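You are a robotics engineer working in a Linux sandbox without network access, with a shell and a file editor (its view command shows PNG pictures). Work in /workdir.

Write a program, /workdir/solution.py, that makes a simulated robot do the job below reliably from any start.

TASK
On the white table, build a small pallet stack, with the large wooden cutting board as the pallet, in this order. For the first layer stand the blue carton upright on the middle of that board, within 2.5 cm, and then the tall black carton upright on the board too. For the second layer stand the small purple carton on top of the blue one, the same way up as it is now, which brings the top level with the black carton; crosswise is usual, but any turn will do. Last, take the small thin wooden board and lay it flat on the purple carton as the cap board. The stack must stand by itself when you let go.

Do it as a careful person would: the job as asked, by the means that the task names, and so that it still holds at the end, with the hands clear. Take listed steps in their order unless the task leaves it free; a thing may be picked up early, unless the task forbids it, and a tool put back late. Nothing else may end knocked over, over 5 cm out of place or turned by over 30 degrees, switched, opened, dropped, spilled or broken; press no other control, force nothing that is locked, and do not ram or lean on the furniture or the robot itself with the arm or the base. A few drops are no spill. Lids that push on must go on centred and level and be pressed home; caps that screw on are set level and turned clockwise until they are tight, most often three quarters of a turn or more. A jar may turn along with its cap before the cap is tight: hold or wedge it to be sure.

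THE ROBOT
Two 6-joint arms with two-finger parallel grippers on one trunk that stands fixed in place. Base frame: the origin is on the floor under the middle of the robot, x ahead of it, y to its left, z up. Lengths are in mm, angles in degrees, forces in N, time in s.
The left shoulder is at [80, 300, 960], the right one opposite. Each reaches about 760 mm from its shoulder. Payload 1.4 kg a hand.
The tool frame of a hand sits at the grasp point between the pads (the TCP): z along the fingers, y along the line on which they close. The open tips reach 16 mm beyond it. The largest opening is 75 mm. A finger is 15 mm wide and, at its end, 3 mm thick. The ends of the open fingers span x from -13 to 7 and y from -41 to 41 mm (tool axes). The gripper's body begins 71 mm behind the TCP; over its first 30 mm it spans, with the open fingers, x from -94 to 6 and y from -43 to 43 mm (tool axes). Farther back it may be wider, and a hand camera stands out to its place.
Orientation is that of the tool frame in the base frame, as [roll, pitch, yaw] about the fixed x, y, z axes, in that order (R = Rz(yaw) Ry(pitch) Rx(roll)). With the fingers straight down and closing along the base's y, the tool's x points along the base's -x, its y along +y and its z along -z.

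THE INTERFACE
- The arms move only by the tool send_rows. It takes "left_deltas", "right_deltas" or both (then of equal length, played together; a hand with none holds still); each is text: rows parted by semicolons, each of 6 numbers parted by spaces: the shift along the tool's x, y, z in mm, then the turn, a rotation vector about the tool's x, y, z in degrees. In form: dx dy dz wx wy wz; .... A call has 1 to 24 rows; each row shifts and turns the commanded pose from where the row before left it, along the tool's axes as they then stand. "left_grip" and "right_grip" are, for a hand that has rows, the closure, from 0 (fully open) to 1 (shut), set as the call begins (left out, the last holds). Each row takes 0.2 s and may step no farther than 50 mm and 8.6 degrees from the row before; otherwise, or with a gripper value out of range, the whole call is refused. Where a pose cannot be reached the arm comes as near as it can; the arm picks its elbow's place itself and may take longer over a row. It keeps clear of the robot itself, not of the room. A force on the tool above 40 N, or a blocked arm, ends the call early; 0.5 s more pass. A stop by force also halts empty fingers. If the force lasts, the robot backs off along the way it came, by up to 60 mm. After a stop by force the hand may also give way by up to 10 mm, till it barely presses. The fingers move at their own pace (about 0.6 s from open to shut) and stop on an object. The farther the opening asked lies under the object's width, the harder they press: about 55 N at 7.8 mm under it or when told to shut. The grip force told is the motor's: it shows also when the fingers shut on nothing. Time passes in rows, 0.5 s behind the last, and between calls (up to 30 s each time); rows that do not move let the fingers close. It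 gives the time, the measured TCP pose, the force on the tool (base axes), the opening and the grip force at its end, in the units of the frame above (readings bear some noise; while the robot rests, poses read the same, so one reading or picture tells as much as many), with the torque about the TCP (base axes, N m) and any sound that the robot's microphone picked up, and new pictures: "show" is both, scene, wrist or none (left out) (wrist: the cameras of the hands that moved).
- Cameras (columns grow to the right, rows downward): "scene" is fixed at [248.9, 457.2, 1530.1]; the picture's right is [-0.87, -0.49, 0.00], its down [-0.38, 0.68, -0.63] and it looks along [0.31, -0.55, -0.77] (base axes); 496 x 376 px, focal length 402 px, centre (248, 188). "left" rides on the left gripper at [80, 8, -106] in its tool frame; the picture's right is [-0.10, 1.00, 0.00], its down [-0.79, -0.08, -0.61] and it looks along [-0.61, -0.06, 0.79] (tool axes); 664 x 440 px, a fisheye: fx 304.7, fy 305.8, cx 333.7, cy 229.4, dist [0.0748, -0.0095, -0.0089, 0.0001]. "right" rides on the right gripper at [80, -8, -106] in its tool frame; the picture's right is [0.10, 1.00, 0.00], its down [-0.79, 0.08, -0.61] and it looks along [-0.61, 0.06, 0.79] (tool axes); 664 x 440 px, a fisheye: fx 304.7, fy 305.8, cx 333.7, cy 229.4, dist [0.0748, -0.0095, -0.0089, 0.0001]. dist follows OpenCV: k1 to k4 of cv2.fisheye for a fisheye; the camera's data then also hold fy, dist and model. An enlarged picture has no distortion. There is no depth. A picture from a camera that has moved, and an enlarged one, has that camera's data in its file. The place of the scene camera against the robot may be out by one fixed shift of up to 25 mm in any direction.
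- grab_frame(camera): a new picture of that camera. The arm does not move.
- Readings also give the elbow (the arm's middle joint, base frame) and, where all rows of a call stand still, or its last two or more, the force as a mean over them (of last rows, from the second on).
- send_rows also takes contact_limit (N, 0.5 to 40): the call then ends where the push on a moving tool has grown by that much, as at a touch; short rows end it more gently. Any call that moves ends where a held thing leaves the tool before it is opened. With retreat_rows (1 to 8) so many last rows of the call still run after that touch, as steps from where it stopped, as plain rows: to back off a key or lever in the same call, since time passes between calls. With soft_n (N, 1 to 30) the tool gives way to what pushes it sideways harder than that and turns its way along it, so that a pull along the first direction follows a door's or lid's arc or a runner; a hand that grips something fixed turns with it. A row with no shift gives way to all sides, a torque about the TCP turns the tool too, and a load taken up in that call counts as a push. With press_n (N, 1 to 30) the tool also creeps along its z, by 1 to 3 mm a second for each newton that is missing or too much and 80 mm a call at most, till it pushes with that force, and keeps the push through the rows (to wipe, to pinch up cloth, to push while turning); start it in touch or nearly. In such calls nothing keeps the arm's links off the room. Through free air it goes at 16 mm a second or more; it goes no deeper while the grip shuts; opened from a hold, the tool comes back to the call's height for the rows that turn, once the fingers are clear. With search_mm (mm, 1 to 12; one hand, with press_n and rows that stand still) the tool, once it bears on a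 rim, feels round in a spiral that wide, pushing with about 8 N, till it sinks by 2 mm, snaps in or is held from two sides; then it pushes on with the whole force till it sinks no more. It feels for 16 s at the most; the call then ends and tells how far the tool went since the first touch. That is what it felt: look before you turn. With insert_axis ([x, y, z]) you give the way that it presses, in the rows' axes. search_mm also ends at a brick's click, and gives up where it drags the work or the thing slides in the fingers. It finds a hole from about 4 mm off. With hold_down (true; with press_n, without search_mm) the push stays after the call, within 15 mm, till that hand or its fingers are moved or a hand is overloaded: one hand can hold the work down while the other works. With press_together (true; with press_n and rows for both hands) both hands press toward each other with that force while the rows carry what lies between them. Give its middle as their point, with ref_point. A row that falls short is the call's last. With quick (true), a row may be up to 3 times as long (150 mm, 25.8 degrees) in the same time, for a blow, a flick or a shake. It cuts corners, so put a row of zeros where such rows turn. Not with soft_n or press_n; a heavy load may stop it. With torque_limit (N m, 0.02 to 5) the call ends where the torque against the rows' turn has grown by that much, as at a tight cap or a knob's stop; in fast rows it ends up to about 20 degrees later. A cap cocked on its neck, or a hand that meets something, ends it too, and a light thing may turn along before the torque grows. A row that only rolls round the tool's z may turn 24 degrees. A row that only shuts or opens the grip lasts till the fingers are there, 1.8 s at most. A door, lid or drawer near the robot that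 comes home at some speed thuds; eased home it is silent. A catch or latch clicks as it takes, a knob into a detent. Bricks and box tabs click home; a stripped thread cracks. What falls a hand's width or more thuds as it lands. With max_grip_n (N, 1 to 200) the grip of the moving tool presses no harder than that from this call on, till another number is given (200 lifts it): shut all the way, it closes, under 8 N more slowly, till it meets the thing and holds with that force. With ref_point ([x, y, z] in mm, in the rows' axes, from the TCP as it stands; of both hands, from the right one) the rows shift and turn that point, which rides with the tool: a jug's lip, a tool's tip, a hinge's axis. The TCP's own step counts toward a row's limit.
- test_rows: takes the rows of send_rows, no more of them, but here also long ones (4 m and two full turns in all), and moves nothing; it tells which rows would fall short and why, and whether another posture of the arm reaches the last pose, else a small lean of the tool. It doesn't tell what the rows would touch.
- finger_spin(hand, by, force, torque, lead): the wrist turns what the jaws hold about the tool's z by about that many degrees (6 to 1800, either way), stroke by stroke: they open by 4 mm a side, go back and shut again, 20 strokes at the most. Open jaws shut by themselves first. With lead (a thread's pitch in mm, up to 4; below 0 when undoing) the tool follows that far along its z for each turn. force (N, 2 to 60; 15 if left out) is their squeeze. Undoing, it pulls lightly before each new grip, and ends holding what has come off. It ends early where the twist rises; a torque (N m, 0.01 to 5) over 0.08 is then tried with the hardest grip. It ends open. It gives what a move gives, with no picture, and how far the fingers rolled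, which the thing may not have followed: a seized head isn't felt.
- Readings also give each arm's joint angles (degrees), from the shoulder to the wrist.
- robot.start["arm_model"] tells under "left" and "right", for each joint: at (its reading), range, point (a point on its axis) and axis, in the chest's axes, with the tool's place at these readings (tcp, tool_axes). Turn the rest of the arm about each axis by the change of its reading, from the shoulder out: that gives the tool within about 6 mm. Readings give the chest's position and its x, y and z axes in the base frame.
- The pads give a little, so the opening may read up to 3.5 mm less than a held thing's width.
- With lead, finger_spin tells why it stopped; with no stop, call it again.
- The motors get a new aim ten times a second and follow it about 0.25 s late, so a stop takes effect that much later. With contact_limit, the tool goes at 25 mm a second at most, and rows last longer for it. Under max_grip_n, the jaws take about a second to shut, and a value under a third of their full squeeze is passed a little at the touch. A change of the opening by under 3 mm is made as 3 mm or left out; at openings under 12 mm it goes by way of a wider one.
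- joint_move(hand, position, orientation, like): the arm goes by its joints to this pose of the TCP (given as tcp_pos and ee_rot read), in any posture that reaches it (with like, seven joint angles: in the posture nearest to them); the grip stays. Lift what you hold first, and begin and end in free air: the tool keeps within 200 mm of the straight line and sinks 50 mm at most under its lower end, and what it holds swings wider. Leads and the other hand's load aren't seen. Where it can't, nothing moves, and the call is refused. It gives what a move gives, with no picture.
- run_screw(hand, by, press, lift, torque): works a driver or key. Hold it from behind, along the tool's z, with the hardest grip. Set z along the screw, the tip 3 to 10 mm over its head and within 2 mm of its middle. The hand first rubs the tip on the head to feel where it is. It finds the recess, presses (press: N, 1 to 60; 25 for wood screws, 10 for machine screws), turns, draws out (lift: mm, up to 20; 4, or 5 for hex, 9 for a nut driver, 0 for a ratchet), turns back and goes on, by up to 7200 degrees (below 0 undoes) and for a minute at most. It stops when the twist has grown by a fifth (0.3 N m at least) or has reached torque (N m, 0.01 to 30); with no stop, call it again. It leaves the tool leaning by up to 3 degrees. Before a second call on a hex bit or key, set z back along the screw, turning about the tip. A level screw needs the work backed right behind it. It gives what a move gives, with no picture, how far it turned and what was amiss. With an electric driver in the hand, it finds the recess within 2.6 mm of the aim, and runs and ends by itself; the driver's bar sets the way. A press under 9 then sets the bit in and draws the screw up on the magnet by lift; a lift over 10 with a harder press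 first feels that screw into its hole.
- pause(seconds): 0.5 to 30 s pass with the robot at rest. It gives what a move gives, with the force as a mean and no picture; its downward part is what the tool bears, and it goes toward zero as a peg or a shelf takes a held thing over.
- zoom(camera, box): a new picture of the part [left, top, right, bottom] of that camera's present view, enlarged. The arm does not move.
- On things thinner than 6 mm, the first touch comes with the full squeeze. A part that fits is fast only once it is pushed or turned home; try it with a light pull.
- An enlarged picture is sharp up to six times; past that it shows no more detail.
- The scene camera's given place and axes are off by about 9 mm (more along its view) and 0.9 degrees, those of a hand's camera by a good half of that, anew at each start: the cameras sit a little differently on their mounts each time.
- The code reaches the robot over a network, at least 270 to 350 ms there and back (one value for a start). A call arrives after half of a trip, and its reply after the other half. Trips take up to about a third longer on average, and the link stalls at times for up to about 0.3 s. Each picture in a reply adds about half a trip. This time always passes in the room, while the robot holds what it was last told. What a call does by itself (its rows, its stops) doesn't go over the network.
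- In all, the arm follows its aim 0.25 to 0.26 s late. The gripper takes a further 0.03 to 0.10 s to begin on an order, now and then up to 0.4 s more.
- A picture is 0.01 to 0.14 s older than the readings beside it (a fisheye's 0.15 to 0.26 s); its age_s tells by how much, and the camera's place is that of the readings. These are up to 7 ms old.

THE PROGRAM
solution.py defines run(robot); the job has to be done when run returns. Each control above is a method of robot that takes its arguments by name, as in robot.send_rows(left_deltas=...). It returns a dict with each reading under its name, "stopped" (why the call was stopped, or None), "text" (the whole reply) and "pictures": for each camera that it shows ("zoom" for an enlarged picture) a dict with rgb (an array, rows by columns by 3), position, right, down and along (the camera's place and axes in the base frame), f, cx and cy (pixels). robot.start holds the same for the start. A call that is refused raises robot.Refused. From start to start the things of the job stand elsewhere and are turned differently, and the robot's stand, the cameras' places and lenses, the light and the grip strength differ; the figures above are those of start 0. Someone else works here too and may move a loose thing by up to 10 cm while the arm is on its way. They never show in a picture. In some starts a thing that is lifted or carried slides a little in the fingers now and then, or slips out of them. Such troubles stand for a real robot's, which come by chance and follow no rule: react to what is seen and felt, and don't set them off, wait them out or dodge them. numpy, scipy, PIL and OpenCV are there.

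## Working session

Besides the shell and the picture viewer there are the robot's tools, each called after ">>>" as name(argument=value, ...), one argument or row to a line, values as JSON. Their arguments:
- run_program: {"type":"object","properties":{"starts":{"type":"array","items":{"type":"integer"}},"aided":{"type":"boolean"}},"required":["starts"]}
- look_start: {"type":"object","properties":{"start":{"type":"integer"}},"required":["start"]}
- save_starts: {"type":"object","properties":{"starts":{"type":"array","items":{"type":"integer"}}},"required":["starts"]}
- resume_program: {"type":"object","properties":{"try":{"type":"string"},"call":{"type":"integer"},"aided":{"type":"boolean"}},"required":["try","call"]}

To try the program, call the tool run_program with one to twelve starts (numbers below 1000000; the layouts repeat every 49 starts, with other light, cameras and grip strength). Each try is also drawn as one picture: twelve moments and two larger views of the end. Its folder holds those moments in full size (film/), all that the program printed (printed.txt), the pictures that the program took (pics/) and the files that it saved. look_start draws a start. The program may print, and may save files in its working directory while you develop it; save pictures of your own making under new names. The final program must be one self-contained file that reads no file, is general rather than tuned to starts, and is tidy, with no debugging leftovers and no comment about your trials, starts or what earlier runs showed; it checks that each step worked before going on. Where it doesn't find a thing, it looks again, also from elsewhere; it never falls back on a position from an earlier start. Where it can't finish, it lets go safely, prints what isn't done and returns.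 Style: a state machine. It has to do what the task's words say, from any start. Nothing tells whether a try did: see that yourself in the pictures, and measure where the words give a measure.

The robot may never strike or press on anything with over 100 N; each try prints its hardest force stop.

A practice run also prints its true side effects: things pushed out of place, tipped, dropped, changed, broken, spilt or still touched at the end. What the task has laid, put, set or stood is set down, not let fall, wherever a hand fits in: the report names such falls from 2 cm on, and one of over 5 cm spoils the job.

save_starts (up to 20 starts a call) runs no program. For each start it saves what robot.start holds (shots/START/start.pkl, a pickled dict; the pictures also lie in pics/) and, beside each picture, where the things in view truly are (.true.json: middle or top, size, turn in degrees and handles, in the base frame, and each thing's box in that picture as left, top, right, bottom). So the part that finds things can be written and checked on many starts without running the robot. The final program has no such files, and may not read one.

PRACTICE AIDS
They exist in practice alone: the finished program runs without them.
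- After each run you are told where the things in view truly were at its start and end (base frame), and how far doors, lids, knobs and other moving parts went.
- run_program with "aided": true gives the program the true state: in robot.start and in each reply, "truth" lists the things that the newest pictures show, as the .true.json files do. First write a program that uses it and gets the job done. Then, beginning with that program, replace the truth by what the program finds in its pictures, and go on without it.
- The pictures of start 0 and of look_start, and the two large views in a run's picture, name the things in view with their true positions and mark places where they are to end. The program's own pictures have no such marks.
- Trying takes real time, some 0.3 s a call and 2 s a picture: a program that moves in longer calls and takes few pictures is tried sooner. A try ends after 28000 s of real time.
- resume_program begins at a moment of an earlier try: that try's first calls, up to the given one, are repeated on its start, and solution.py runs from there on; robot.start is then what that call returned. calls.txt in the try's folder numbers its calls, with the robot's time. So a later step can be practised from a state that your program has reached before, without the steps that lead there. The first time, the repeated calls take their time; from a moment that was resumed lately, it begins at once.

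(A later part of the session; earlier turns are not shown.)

```bash
cd /workdir && cat dev/p6*.py
```

```text
from p5_plan import *  #DEV


# ---------------------------------------------------------------- where the things are

AT_REST = [1.5, 1.5, 0.2, 0.03, 0.03, 1.0]          # spreads of a frame's twist: shift, then turn
UNTOUCHED = [0.2, 0.2, 0.2, 0.03, 0.03, 1.0]
ROUGH = [15, 15, 0.2, 0.03, 0.03, 6]
IN_HAND = [3, 1.2, 3, 1.5, 4, 1.5]
WORK_ZONE = grid((300, 930), (-480, 360), (760, 900))
# The turns under which the black carton looks much the same.
STANDING_LIKE, LYING_LIKE = turn(2, (0, 90, -20, 20)), turn(0, (0, 0, 180, 180)) @ turn(2, (0, 90, 0, 90))
TABLE_GUESS = pose(p=(*WORK_ZONE.mean(0)[:2], TABLE_TOP - SHAPES["table"].half[2]))


def enough(expected, found):
    return found > 0.42 * expected


def squared(name, T):
    """The nearest pose, in the tool frame, in which a thing lies flat and in the middle between the pads."""
    across = T[:3, 2 if name == "cap" else 1]
    T = nudged(T, np.r_[0, 0, 0, np.degrees(np.cross(across, [0, np.sign(across[1]), 0]))])
    return shifted(T, [0, -T[1, 3], 0])


def search_starts(views, name, floors, near, reach, fallen):
    """Poses from which to search for a thing: on these floors, within reach of a place, and where its colour shows."""
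    rests = [np.eye(3)] + ([turn(0, 90), turn(1, 90)] if fallen and name in CARTONS else [])
    poses = []
    for floor, T in floors:
        counts = np.ceil(SHAPES[floor].half[:2] / 50 - 0.01) + 2 * (floor == "table")
        cells = carry(T, grid(*[100 * (np.arange(n) - (n - 1) / 2) for n in counts], [SHAPES[floor].half[2]]))
        for cell in cells[np.linalg.norm(cells[:, :2] - near[:2], axis=1) < reach + 70]:
            for R in rests:
                middle = cell + np.abs(R[2]) @ SHAPES[name].half * UP
                if shows(views, name, middle, 50):
                    poses += [pose(turn(2, yaw) @ R, middle) for yaw in range(0, 1 if name == "tin" else 180, 15)]
    return poses


class Shot:
    """A hand camera's picture, and how the robot stood for it."""

    def __init__(self, arm, picture, arms):
        self.arm, self.q = arm, arm.q
        self.postures = [(a, a.q, a.opening) for a in arms.values()]
        self.hand = arm.expected_frame()
        self.view = View(picture, Frame(arm.mount, self.hand))


def hide_robot(view, postures, own=None):
    """Mark in a view where the arms and hands are."""
    solids, centres, radii = [], [], []
    for arm, q, opening in postures:
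        T, points = arm.place(q)
        solids += [(solid, view.camera.parent.T if arm is own else T) for solid in hand_solids(opening)]
        (links, link_radii), (hand, hand_radii) = arm_balls(points), hand_balls(opening)
        if arm is not own:
            centres += [links, carry(T, hand[-8:])]
            radii += [link_radii, hand_radii[-8:]]
    return view.mask_robot(solids, (np.concatenate(centres), np.concatenate(radii)))


class Scene:
    """The things on the table and in the hand, as the cameras show them."""

    def __init__(self, body):
        self.body, self.arms = body, body.arms
        self.held, self.holder, self.first_grasp = None, None, None
        self.fixed = None
        self.forget()

    def forget(self):
        self.things, self.lost, self.vague = {}, set(), set()

    def places(self):
        return {name: self.holder.hand() @ frame.T if name == self.held else frame.T for name, frame in self.things.items()}

    def take(self, name, arm, grasp):
        self.held, self.holder, self.first_grasp = name, arm, grasp
        self.things[name] = Frame(squared(name, inverse(grasp)))

    def grasp(self):
        return inverse(self.things[self.held].T)

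    def release(self):
        if self.held:
            name, T = self.held, self.places()[self.held]
            self.held, self.holder = None, None
            self.put(name, T)

    def put(self, name, T):
        """Take a thing to rest near T, flat on its nearest face."""
        T = levelled(T, T[:3, 3])
        if name != "table":
            places = self.places()
            bearer = bearer_of(name, T, places)
            T[2, 3] = top_of(bearer, places[bearer]) + np.abs(T[2, :3]) @ SHAPES[name].half
        self.things[name] = Frame(T).expect(ROUGH)

    def shoot(self, *arms):
        reply = self.body.send(**{arm.side + "_deltas": STILL for arm in arms}, show="wrist")
        return [Shot(arm, reply["pictures"][arm.side], self.arms) for arm in arms]

    def overview(self):
        """The fixed camera's view of the table, enlarged."""
        picture = self.body.robot.start["pictures"]["scene"]
        whole = View(picture, Frame(camera_pose(picture)))
        uv = whole.project(WORK_ZONE)
        box = np.r_[np.maximum(uv.min(0), 0), np.minimum(uv.max(0), whole.size)]
        picture = self.body.robot.zoom(camera="scene", box=[int(v) for v in box])["pictures"]["zoom"]
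        view = View(picture, Frame(camera_pose(picture)).expect([12, 12, 12, 0.9, 0.9, 0.9]))
        self.fixed = self.fixed or (view.camera, view.tint())
        view.camera, tint = self.fixed
        return hide_robot(view.balance(tint), [(arm, arm.q, arm.opening) for arm in self.arms.values()])

    def find(self, views, name, near=np.zeros(2), reach=np.inf, moved=False, bearers=None):
        """Search for a thing within reach of a place. True if it was found in a new pose. One that has fallen over
        is taken to lie with its top away from that place."""
        floors = [(n, self.things[n].T) for n in bearers or BEARERS[name] if n in self.things and n != self.held]
        T = search(views, name, self.things, search_starts(views, name, floors, near, reach, moved))
        if T is not None and lean_of(T) > 45 and T[:2, 2] @ (T[:2, 3] - near) < 0:
            T = T @ pose(turn(0, 180))
        return T is not None and self.adopt(views, name, [T], 2.3 if moved else 1)

    def find_table(self, views):
        T = search(views, "table", self.things, list(shifted(TABLE_GUESS, grid(*[(-100, 0, 100)] * 2, [0]))))
        return T is not None and self.adopt(views, "table", [T])

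    def find_cap(self, views):
        """The cap board hides the tin that bears it, so it is sought first, at the tin's height."""
        floor = shifted(self.things["table"].T, 2 * SHAPES["tin"].half[2] * UP)
        T = search(views, "cap", self.things, search_starts(views, "cap", [("table", floor)], np.zeros(2), np.inf, False))
        if T is not None:
            self.put("tin", T)
            self.adopt(views, "cap", [T])

    def adopt(self, views, name, poses, doubt=1):
        """Fit a thing from each of these poses, and keep the best if its edges agree clearly better than the known pose's."""
        known = self.things.get(name)
        best = (3 * doubt + (max(self.rating(views, name), 0) * (1 + 0.15 * doubt) if known else 0), known)
        if name == "black":
            poses = [T @ pose(R) for T in poses for R in (LYING_LIKE if lean_of(T) > 45 else STANDING_LIKE)]
        for T in poses:
            self.put(name, T)
            fit(views, self.things, [self.things[name]], (9, 6, 4, 3), [name])
            if not self.doubtful(views, name, 0.33):
                best = max(best, (self.rating(views, name), self.things[name]), key=lambda option: option[0])
        self.things[name] = best[1]
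        if best[1] is None:
            del self.things[name]
        return best[1] is not known

    def rating(self, views, name):
        expected, found = agreement(views, name, self.things)
        return found - 0.2 * expected

    def survey(self, overview, shots):
        """Find all things and the errors of the arms, from the fixed camera's view and from shots of the open hands."""
        for arm in self.arms.values():
            own = [shot for shot in shots if shot.arm is arm]
            arm.tint = np.median([shot.view.tint() for shot in own], 0)
            arm.mount = calibrate_mount([shot.view.balance(arm.tint) for shot in own], arm.side, arm.mount)
            for shot in own:
                shot.view.camera = Frame(arm.mount, shot.hand)
                hide_robot(shot.view, shot.postures, arm)
        self.things = {"table": Frame(TABLE_GUESS)}
        for name in ("pallet", "blue", "black", "purple"):
            self.find([overview], name, bearers=["table"])
        self.find_cap([overview])
        on_table = {name: frame for name, frame in self.things.items() if name != "table"}
        if len(on_table) < 3:
            return False
        for shot in shots:
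            realign(shot.view, on_table, shot.hand, 9)
            fit([shot.view], on_table, [shot.hand])
        self.find_table([overview] + [shot.view for shot in shots if self.aligned(shot.view)])
        views = [overview] + [shot.view for shot in shots]
        cameras = [overview.camera] + [shot.hand for shot in shots]
        fit(views, self.things, cameras + list(self.things.values()), (8, 5, 4))
        if "cap" not in self.things or not enough(*agreement(views, "cap", self.things)):
            self.find_cap(views[1::2])
        for name in BEARERS:
            if name not in self.things or not enough(*agreement(views, name, self.things)):
                self.find(views[1::2], name)
        if "black" in self.things:
            self.adopt(views, "black", [self.things["black"].T])
        for shot in shots:
            if not self.aligned(shot.view):
                shot.hand.T = shot.hand.prior
                realign(shot.view, self.things, shot.hand, 9)
        information = fit(views, self.things, cameras + list(self.things.values()))
        good = [shot for shot in shots if self.aligned(shot.view)]
        self.lost = {name for name in BEARERS if name not in self.things}
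        DEBUG("survey", self, shots, views)  #DEV
        fewest = min(sum(shot.arm is arm for shot in good) for arm in self.arms.values())
        if self.lost or fewest < 2 or self.doubtful(views, "table", 0.3):
            return False
        for shot in good:
            shot.arm.learn(shot.q, shot.hand, information[shot.hand])
        return True

    def aligned(self, view):
        return enough(*np.sum([agreement([view], name, self.things) for name in self.things if name != "table"], 0))

    def possible(self, T):
        """Whether the held thing can lie so in the tool frame: between the fingers, no higher than it was taken, and
        not in what is below it."""
        name, places, grasp = self.held, self.places(), inverse(T)
        bearer = bearer_of(name, places[name], places)
        height = carry(self.things[name].parent.T @ T, SHAPES[name].corners)[..., 2].min(-1) - top_of(bearer, places[bearer])
        return (purchase(name, grasp) > -6) & (grasp[..., 2, 3] > self.first_grasp[2, 3] - 7) & (height > -12)

    def find_in_hand(self, views):
        """Search the slides and swings that a thing can make between the fingers, and keep what fits best."""
        frame, hand = self.things[self.held], self.things[self.held].parent.T
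        known = squared(self.held, frame.T)
        slides = grid(np.arange(-63, 64, 3.5), [0], np.arange(-63, 64, 3.5))
        found = []
        for angle in (0, -4, 4, -8, 8, -13, 13, -19, 19, -26, 26, -34, 34, -43, 43):
            T = pose(turn(1, angle)) @ known
            shifts = slides[self.possible(shifted(T, slides))]
            if len(shifts):
                scores = scan(views, self.held, self.things, hand @ T, shifts @ hand[:3, :3].T, 3)
                found.append((scores.max(), shifted(T, shifts[scores.argmax()])))
        ratings, poses = [], []
        for T in [known] + [T for _, T in sorted(found, key=lambda f: -f[0])[:3]]:
            fit(views, self.things, [frame.expect(IN_HAND, T)], (8, 5, 3), [self.held])
            ratings.append(self.rating(views, self.held) + (-999 * ~self.possible(frame.T) if poses else 2))
            poses.append(frame.T)
        T = poses[np.argmax(ratings)]
        frame.expect(IN_HAND, squared(self.held, self.slid(views, T, known) if self.held == "black" else T))

    def slid(self, views, start, known):
        """The tall carton's ends are often hidden from its own camera. Slide it along itself to where they fit best."""
        frame, as_before = self.things[self.held], (inverse(start) @ known)[2, 3]
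        best = (-np.inf, start)
        for slide in np.r_[-as_before, -64:65:2]:
            frame.T = T = start @ pose(p=(0, 0, as_before + slide))
            if slide == 0 or self.possible(T):
                expected, found = agreement(views, self.held, self.things, frame.world()[:3, 2])
                gaps = np.sum(self.filling(views, self.held, grid((-0.8, 0.8), (-0.3, 0.3), (-0.9, 0.5, 0.6, 0.7, 0.8, 0.9))) < 0.2)
                rating = found - 0.4 * expected - 0.5 * gaps - 2 * (slide != 0) - abs(slide) / 30
                SLID(slide, expected, found, gaps, rating)  #DEV
                best = max(best, (rating, T), key=lambda option: option[0])
        return best[1]

    def doubtful(self, views, name, share):
        expected, found = agreement(views, name, self.things)
        return expected > 15 and found < share * expected

    def plain(self, views, name):
        expected, found = agreement(views, name, self.things)
        return expected > 15 and enough(expected, found)

    def filling(self, views, name, shares):
        """How well a thing's colour shows at points within it, given as shares of its half sizes, wherever they are in sight."""
        X = carry(self.things[name].world(), shares * SHAPES[name].half)
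        fits = []
        for view in views:
            uv = view.project(X)
            uv = uv[view.clear(name, X, uv, self.things)]
            fits.append(np.maximum(pick(view.colours[COLOUR[name]], uv), pick(view.colours["dark"], uv)))
        return np.concatenate(fits)

    def absent(self, views, name):
        """Whether other colours show where a thing should be."""
        fits = self.filling(views, name, grid(*[(-0.6, 0, 0.6)] * 3))
        return len(fits) > 8 and fits.mean() < 0.5

    def insist_on(self, name):
        """Count a thing as lost unless the last look has shown it clearly."""
        self.lost |= self.vague & {name}

    def look(self, thorough=False):
        """Bring all poses up to date from the three cameras. What doesn't show in its place is sought nearby, or all over."""
        shots = self.shoot(*self.arms.values())
        views = [hide_robot(shot.view.balance(shot.arm.tint), shot.postures, shot.arm) for shot in shots] + [self.overview()]
        for name, frame in self.things.items():
            frame.expect(UNTOUCHED if name == "tin" else AT_REST)
        if self.held:
            self.things[self.held].parent = next(shot.hand for shot in shots if shot.arm is self.holder)
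            self.find_in_hand(views)
        loose = [name for name in self.things if name != "table"]

        def adjust():
            free = [shot.hand for shot in shots] + [self.things[name] for name in loose]
            for frame in free:
                frame.T = frame.prior
            return fit(views, self.things, free)

        information = adjust()
        for name in (name for name in loose if name != self.held):
            T = self.things[name].T
            astray = name in self.lost or self.doubtful(views, name, 0.3 if name == "tin" else 0.55)
            if (astray and self.find(views, name, T[:2, 3], np.inf if thorough else 130, moved=True)
                    or name == "black" and lean_of(T) > 45 and self.adopt(views, name, [T], 0.4)):
                self.things[name].expect(AT_REST)
                information = adjust()
        self.vague = {name for name in loose if self.doubtful(views, name, 0.33)}
        self.lost = {name for name in loose if name not in ("tin", self.held) and
                     (name in self.vague and self.absent(views, name) or name in self.lost and not self.plain(views, name))}
        for shot in shots:
            shot.arm.learn(shot.q, shot.hand, information[shot.hand])
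        DEBUG("look", self, shots, views)  #DEV


DEBUG = SLID = lambda *a: None  #DEV
```

```bash
cd /workdir && cat dev/p7*.py
```

```text
from p6_scene import *  #DEV


# ---------------------------------------------------------------- the job

FAST, CARRY_SPEED, SLOW = 36.0, 18.0, 10.0          # the most mm in a row of 0.2 s
LEG = 5                                             # states of a route, some 12 mm apart, between two looks
GRIP_FORCE = {"blue": 15.0, "black": 15.0, "purple": 15.0, "cap": 45.0}         # the cartons are held gently
WEIGHT = {"blue": 5.8, "black": 4.7, "purple": 5.3, "cap": 3.0}
WIDTH = {"blue": 50.0, "black": 60.0, "purple": 40.0, "cap": 10.0}
MOST_OFFSET = {"blue": 20.0, "black": np.inf, "purple": 13.0, "cap": 17.0}      # from the middle of the support
TITLE = {"blue": "blue carton", "black": "black carton", "purple": "purple carton", "cap": "cap board",
         "pallet": "large board", "tin": "tin", "table": "table"}
MOST_MOVES, MOST_MISHAPS, MOST_SURVEYS, MOST_REGRIPS = 28, 10, 3, 3
# Tool poses from which a hand surveys the table, as for the left one: x, y, z, heading, tilt.
VANTAGES = np.array([(420, 300, 1025, -62, 30), (390, 200, 1030, -10, 22), (350, 20, 1020, 15, 30), (520, 170, 1060, -25, 45)])
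SECOND_THOUGHT = np.array([15, 45, 12, 9, -7])      # how the vantages differ in each further survey


class Changed(Exception):
    """Something stands elsewhere than was planned for."""


def vantage_poses(side, vantages):
    return [pose(tool_axes(SIDES[side] * heading, tilt), (x, SIDES[side] * y, z)) for x, y, z, heading, tilt in vantages]


class Job:
    """The state machine. Each state is a method that gives the next one."""

    def __init__(self, robot):
        self.robot, self.body = robot, Body(robot)
        self.arms = self.body.arms
        self.scene = Scene(self.body)
        self.planner = Planner(self.arms)
        self.move = self.origin = self.course = None
        self.way = np.zeros((0, 6))     # the states through which the load has still to go
        self.moves = self.mishaps = self.surveys = self.aims = 0
        self.passed = ()                # the steps that have been checked and found good
        self.served = []                # for each finished move aside, the thing for which it made way
        self.regripped = []             # the things that were put down for a better hold
        self.swinging = False           # whether the held thing is left to swing back as it is set down
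        self.quitting = None            # why the job is being given up

    def run(self):
        state = self.survey
        while state:
            LOG(state.__name__, self)  #DEV
            try:
                state = state()
            except Changed:
                state = self.aim if self.scene.held else self.choose
            except (Stopped, self.robot.Refused) as stop:
                print("Interrupted:", stop)
                LOG("stopped " + str(stop), self)  #DEV
                self.mishaps += 1
                if self.mishaps >= MOST_MISHAPS:
                    self.quitting = "the arm was stopped too often"
                state = self.recover if self.mishaps < MOST_MISHAPS + 6 else self.report

    # ---- helpers

    @property
    def arm(self):
        return self.arms[self.move.side]

    def watch(self):
        """Look, and go on only if the things outside the hand are where they were."""
        before = self.scene.places()
        self.scene.look()
        after = self.scene.places()
        if any(displacement(name, before[name], after[name]) > 12 for name in after if name not in ("tin", self.scene.held)):
            raise Changed()

    def travel(self, arm, T):
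        """Take an empty hand to T, in short legs with a look between them where it is near things. False if there is no way."""
        course = Course(self.planner.room(arm.side, self.scene.places()))
        route = course.route(arm.q, [arm.joints(T)]) or []
        loose = [solid for name, solid in course.room.solids.items() if name not in ("table", "pallet")]
        blind = 0
        for a, b in zip(route, route[1:]):
            path = course.between(a, b)[1:]
            near = np.r_[gap(loose, *body_balls(arm, path, arm.opening)) < 90, True]
            while len(path):
                if near[:min(LEG, len(path))].any() and blind >= LEG - 1:
                    self.watch()
                    blind = 0
                count = min(max(LEG, near.argmax()), len(path))
                self.body.follow(arm, np.r_[[arm.q], path[:count]], FAST)
                path, near, blind = path[count:], near[count:], blind + count
        return bool(route)

    def go_home(self, arm):
        return apart(arm.hand(), watch_pose(arm.side))[0] < 40 or self.travel(arm, watch_pose(arm.side))

    def fault(self, name):
        """What keeps a thing from counting as stacked, or None. One that has passed gets slack for errors of sight."""
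        places, support = self.scene.places(), SUPPORT[name]
        if name not in places or name in self.scene.lost:
            return "was not found"
        T = places[name]
        if name == self.scene.held or lean_of(T) > 5 or bearer_of(name, T, places) != support:
            return "is not in place on the " + TITLE[support]
        offset, slack = np.linalg.norm(T[:2, 3] - places[support][:2, 3]), 4 * (name in self.passed)
        overhangs = support == "pallet" and not within(support, places[support], name, T, -3 * slack)
        if overhangs or offset > MOST_OFFSET[name] + slack:
            return "is too far off the middle of the " + TITLE[support]
        return None

    def berth(self, T):
        return self.planner.berth(self.move, T, self.scene.places())

    def at_rest(self, T):
        """The tool pose at which the thing in its grasp rests at T."""
        places, name = self.scene.places(), self.move.name
        bearer = bearer_of(name, T, places)
        return resting(name, self.berth(T)[1], self.move.grasp, bearer, places[bearer])

    def lifted(self, T):
        """The thing's pose when it is held just over T."""
        return shifted(self.at_rest(T), HOVER * UP) @ inverse(self.move.grasp)

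    def find_way(self, start):
        """Plan how the thing goes from this pose to just over the move's target. False if there is no way."""
        self.course = LoadedCourse(self.planner.room(self.move.side, self.scene.places()), self.move.name, self.move.grasp)
        route = self.course.route_between(start, self.lifted(self.move.target), self.way)
        if route:
            self.way = np.concatenate([self.course.between(a, b)[1:] for a, b in zip(route, route[1:])])
        return bool(route)

    def gripping(self):
        return abs(self.arm.opening - WIDTH[self.move.name] + 1) < 5

    def bear_load(self):
        self.arm.bear(WEIGHT[self.move.name], inverse(self.scene.grasp())[:3, 3])

    def open_hand(self):
        """Stop bearing the thing, so that it sinks till it rests; then open the fingers."""
        for _ in range(4):
            start = self.arm.hand()
            self.arm.bear(0)
            self.body.line(self.arm, start, SLOW)
            if self.arm.hand()[2, 3] > start[2, 3] - 4.5:
                break
        LOG("unloaded", self)  #DEV
        self.body.grip(self.arm, OPENING[self.move.name])
        self.scene.release()
        LOG("released", self)  #DEV

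    def hold(self):
        """The grasp to reckon with: as it is seen, or as it will be once the thing has swung back between the fingers."""
        T, hand = self.scene.places()[self.move.name], self.arm.hand()
        return inverse(levelled(T, hand[:3, 3]) if self.swinging else T) @ hand

    def check_load(self):
        """Look at the load and all else. True if it lies in the hand as the move expects."""
        if not self.gripping():
            raise Stopped("the %s has left the hand" % TITLE[self.move.name])
        self.watch()
        return displacement(self.move.name, inverse(self.move.grasp), inverse(self.hold())) < 8

    def slipping(self):
        """Whether the thing has slid so far that it should be carried and lifted as little as can be."""
        return purchase(self.move.name, self.scene.grasp()) < 15

    def to_go(self):
        """The level distance from the thing to its target."""
        return np.linalg.norm((self.move.target - self.scene.places()[self.move.name])[:2, 3])

    def destinations(self):
        """The moves for the thing in the hand, from the one that was meant to the last resorts."""
        side, name, serves, places = self.move.side, self.move.name, self.move.serves, self.scene.places()
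        self.swinging = False
        if self.aims < 12 and self.slipping() and self.to_go() > 90 and self.regripped.count(name) < MOST_REGRIPS:
            self.regripped.append(name)
            self.aims = 12
        if not self.quitting and self.aims < 12:
            if not serves:
                yield from self.planner.direct(name, places, (side, self.hold()))
            yield from self.planner.asides(name, serves or name, places, (side, self.hold()))
        for self.swinging in (False, True):
            yield from self.planner.refuges(name, places, (side, self.hold()), self.origin)

    def feasible(self):
        """Whether there is a way for the hand to the move's thing, and for the thing to its target."""
        places = self.scene.places()
        if self.move.hover and not self.find_way(self.lifted(places[self.move.name])):
            return False
        outer = self.arm.joints(self.berth(places[self.move.name])[2])
        return Course(self.planner.room(self.move.side, places)).route(self.arm.q, [outer]) is not None

    # ---- states: looking round

    def survey(self):
        """Find all things, from the fixed camera and from several vantages of both hands."""
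        self.scene.forget()
        for arm in self.arms.values():
            if arm.hand()[2, 3] < 990:
                self.body.line(arm, pose(tool_axes(0, 15), np.r_[arm.hand()[:2, 3], 1005]), 22)
            self.go_home(arm)
        overview = self.scene.overview()
        shots = self.scene.shoot(*self.arms.values())
        for arm in self.arms.values():
            for T in vantage_poses(arm.side, VANTAGES + self.surveys * SECOND_THOUGHT):
                if self.travel(arm, T):
                    shots += self.scene.shoot(arm)
            self.go_home(arm)
        self.surveys += 1
        if self.scene.survey(overview, shots):
            return self.choose
        if self.surveys < MOST_SURVEYS:
            return self.survey
        self.quitting = "the things could not all be made out"
        return self.report

    def search(self):
        """Look all over the table for what has gone from its place, from one vantage after another."""
        for arm in self.arms.values():
            self.go_home(arm)
        self.scene.look(thorough=True)
        for arm in self.arms.values():
            for T in vantage_poses(arm.side, VANTAGES):
                if self.scene.lost and self.travel(arm, T):
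                    self.scene.look(thorough=True)
            self.go_home(arm)
        if self.scene.lost:
            self.quitting = "a thing is no longer to be found"
        return self.choose

    def choose(self):
        """Decide on the next move."""
        places = self.scene.places()
        name = next((n for n in STEPS if self.fault(n)), None)
        self.passed = STEPS[:STEPS.index(name)] if name else STEPS
        self.moves += 1
        if self.moves > MOST_MOVES:
            self.quitting = self.quitting or "too many moves were needed"
        if self.quitting or name is None:
            return self.withdraw
        if self.scene.lost:
            return self.search
        top = topmost(name, places)
        detoured = self.served.count(name) > 1
        options = self.planner.options(name, places, detoured) if top == name else self.planner.refuges(top, places)
        for self.move in options:
            if self.feasible():
                return self.fetch
        self.quitting = "no safe way was found to move the " + TITLE[top]
        return self.withdraw

    # ---- states: taking a thing

    def fetch(self):
        """Bring the open hand up to the thing."""
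        name = self.move.name
        if not (self.go_home(self.arms[other(self.arm.side)]) and self.travel(self.arm, self.berth(self.scene.places()[name])[2])):
            raise Stopped("there is no way to the " + TITLE[name])
        self.body.grip(self.arm, OPENING[name])
        self.watch()
        self.scene.insist_on(name)
        return self.choose if self.scene.lost or np.isinf(self.berth(self.scene.places()[name])[0]) else self.enter

    def enter(self):
        """Slide the fingers round it."""
        _, inner, outer = self.berth(self.scene.places()[self.move.name])
        way = twist_between(outer, inner)
        for share in (0.15, 0.5, 1):
            self.body.line(self.arm, nudged(outer, share * way), SLOW)
            self.body.settle(self.arm, nudged(outer, share * way), 2.5)
        try:
            self.watch()
        except Changed:
            self.body.line(self.arm, outer, SLOW)
            return self.choose
        return self.grip

    def grip(self):
        name = self.move.name
        self.origin, self.aims, self.swinging = self.scene.places()[name], 0, False
        self.body.settle(self.arm, self.at_rest(self.origin), 2.0)
        if self.body.grip(self.arm, 0, GRIP_FORCE[name]) < 0.8 * GRIP_FORCE[name]:
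            self.body.grip(self.arm, 0, 1.17 * GRIP_FORCE[name])
        LOG("gripped", self)  #DEV
        if not self.gripping():
            raise Stopped("the fingers have missed the " + TITLE[name])
        self.scene.take(name, self.arm, self.move.grasp if name == "cap" else inverse(self.origin) @ self.arm.hand())
        return self.lift if self.move.hover else self.drag

    def drag(self):
        self.body.line(self.arm, shifted(self.move.target @ self.move.grasp, 1.5 * UP), SLOW)
        return self.let_go

    def lift(self):
        start = self.arm.hand()
        self.bear_load()
        for height in (HOVER / 2, HOVER + 4):
            self.body.line(self.arm, shifted(start, height * UP), SLOW / 2)
        self.check_load()
        name = self.move.name
        if self.scene.places()[name][2, 3] < self.origin[2, 3] + 8 and self.regripped.count(name) < MOST_REGRIPS:
            self.regripped.append(name)
            self.move.target = self.origin
            return self.set_down
        return self.aim

    # ---- states: placing it

    def aim(self):
        """Choose the place and the way there, for the thing as it now lies in the hand."""
        self.aims += 1
        for self.move in self.destinations() if self.aims < 20 and self.mishaps < MOST_MISHAPS + 3 else ():
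            if self.find_way(self.arm.hand() @ inverse(self.move.grasp)):
                return self.set_down if self.slipping() and self.to_go() < 8 else self.carry
        return self.lower

    def carry(self):
        leg, self.way = self.way[:LEG], self.way[LEG:]
        self.body.follow(self.arm, np.r_[[self.arm.q], self.course.joints(leg)], CARRY_SPEED)
        if not self.check_load():
            return self.aim
        return self.carry if len(self.way) else self.set_down

    def set_down(self):
        """Lower the thing in steps, each aimed anew, till it is seen to rest on its place."""
        name = self.move.name
        bearer = bearer_of(name, self.move.target, self.course.room.places)
        on_bearer = inverse(self.course.room.places[bearer]) @ self.move.target
        for height, slack in ((8, -np.inf), (-1, 3.5), (-1.5, 5), (-2, 7)):
            self.move.grasp, self.move.target = self.hold(), self.scene.places()[bearer] @ on_bearer
            T = shifted(self.at_rest(self.move.target), height * UP)
            self.body.line(self.arm, T, SLOW / 2)
            self.body.settle(self.arm, T, 2.5, 2 if height > 0 else 1)
            self.check_load()
            miss = self.scene.places()[name][:3, 3] - (T @ inverse(self.move.grasp))[:3, 3] + height * UP
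            if np.linalg.norm(miss[:2]) < 6 + self.aims / 2 and miss[2] < slack + self.aims / 4:
                return self.let_go
        return self.aim

    def lower(self):
        """The last resort: straight down onto whatever is below."""
        name, places, drops = self.move.name, self.scene.places(), np.arange(0, 260, 2)
        skins = carry(shifted(places[name], -drops[:, None] * UP), SKINS[name])
        drop = drops[(gap(self.planner.room(self.move.side, places).without(name), skins) < 1).argmax()]
        self.body.line(self.arm, shifted(self.arm.hand(), -drop * UP), SLOW / 2)
        self.open_hand()
        self.scene.look()
        return self.choose

    def let_go(self):
        _, inner, outer = self.berth(self.move.target)
        self.served.append(self.move.serves)
        self.open_hand()
        self.body.settle(self.arm, inner, 4.0, 1)
        self.body.line(self.arm, outer, SLOW)
        self.scene.look()
        return self.choose

    # ---- states: mishaps and the end

    def recover(self):
        """After a stop: back off from what was met, or open a hand that has lost its thing, and look."""
        if self.scene.held and self.gripping():
            self.bear_load()
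            self.body.back_off()
        elif self.move and self.arm.opening < OPENING[self.move.name] - 8:
            self.open_hand()
        else:
            self.body.back_off()
        if not self.scene.things:
            return self.survey
        self.scene.look()
        return self.aim if self.scene.held else self.choose

    def withdraw(self):
        """Take both hands clear, and see once more how the stack stands."""
        for arm in self.arms.values():
            self.go_home(arm)
        self.scene.look()
        return self.choose if not self.quitting and any(self.fault(name) for name in STEPS) else self.report

    def report(self):
        faults = ["The %s %s." % (TITLE[name], self.fault(name)) for name in STEPS if self.fault(name)]
        print("Not done: %s." % self.quitting if faults else "The stack is built.", *faults)
        return None


LOG = lambda *a: None  #DEV


def run(robot):
    Job(robot).run()
```

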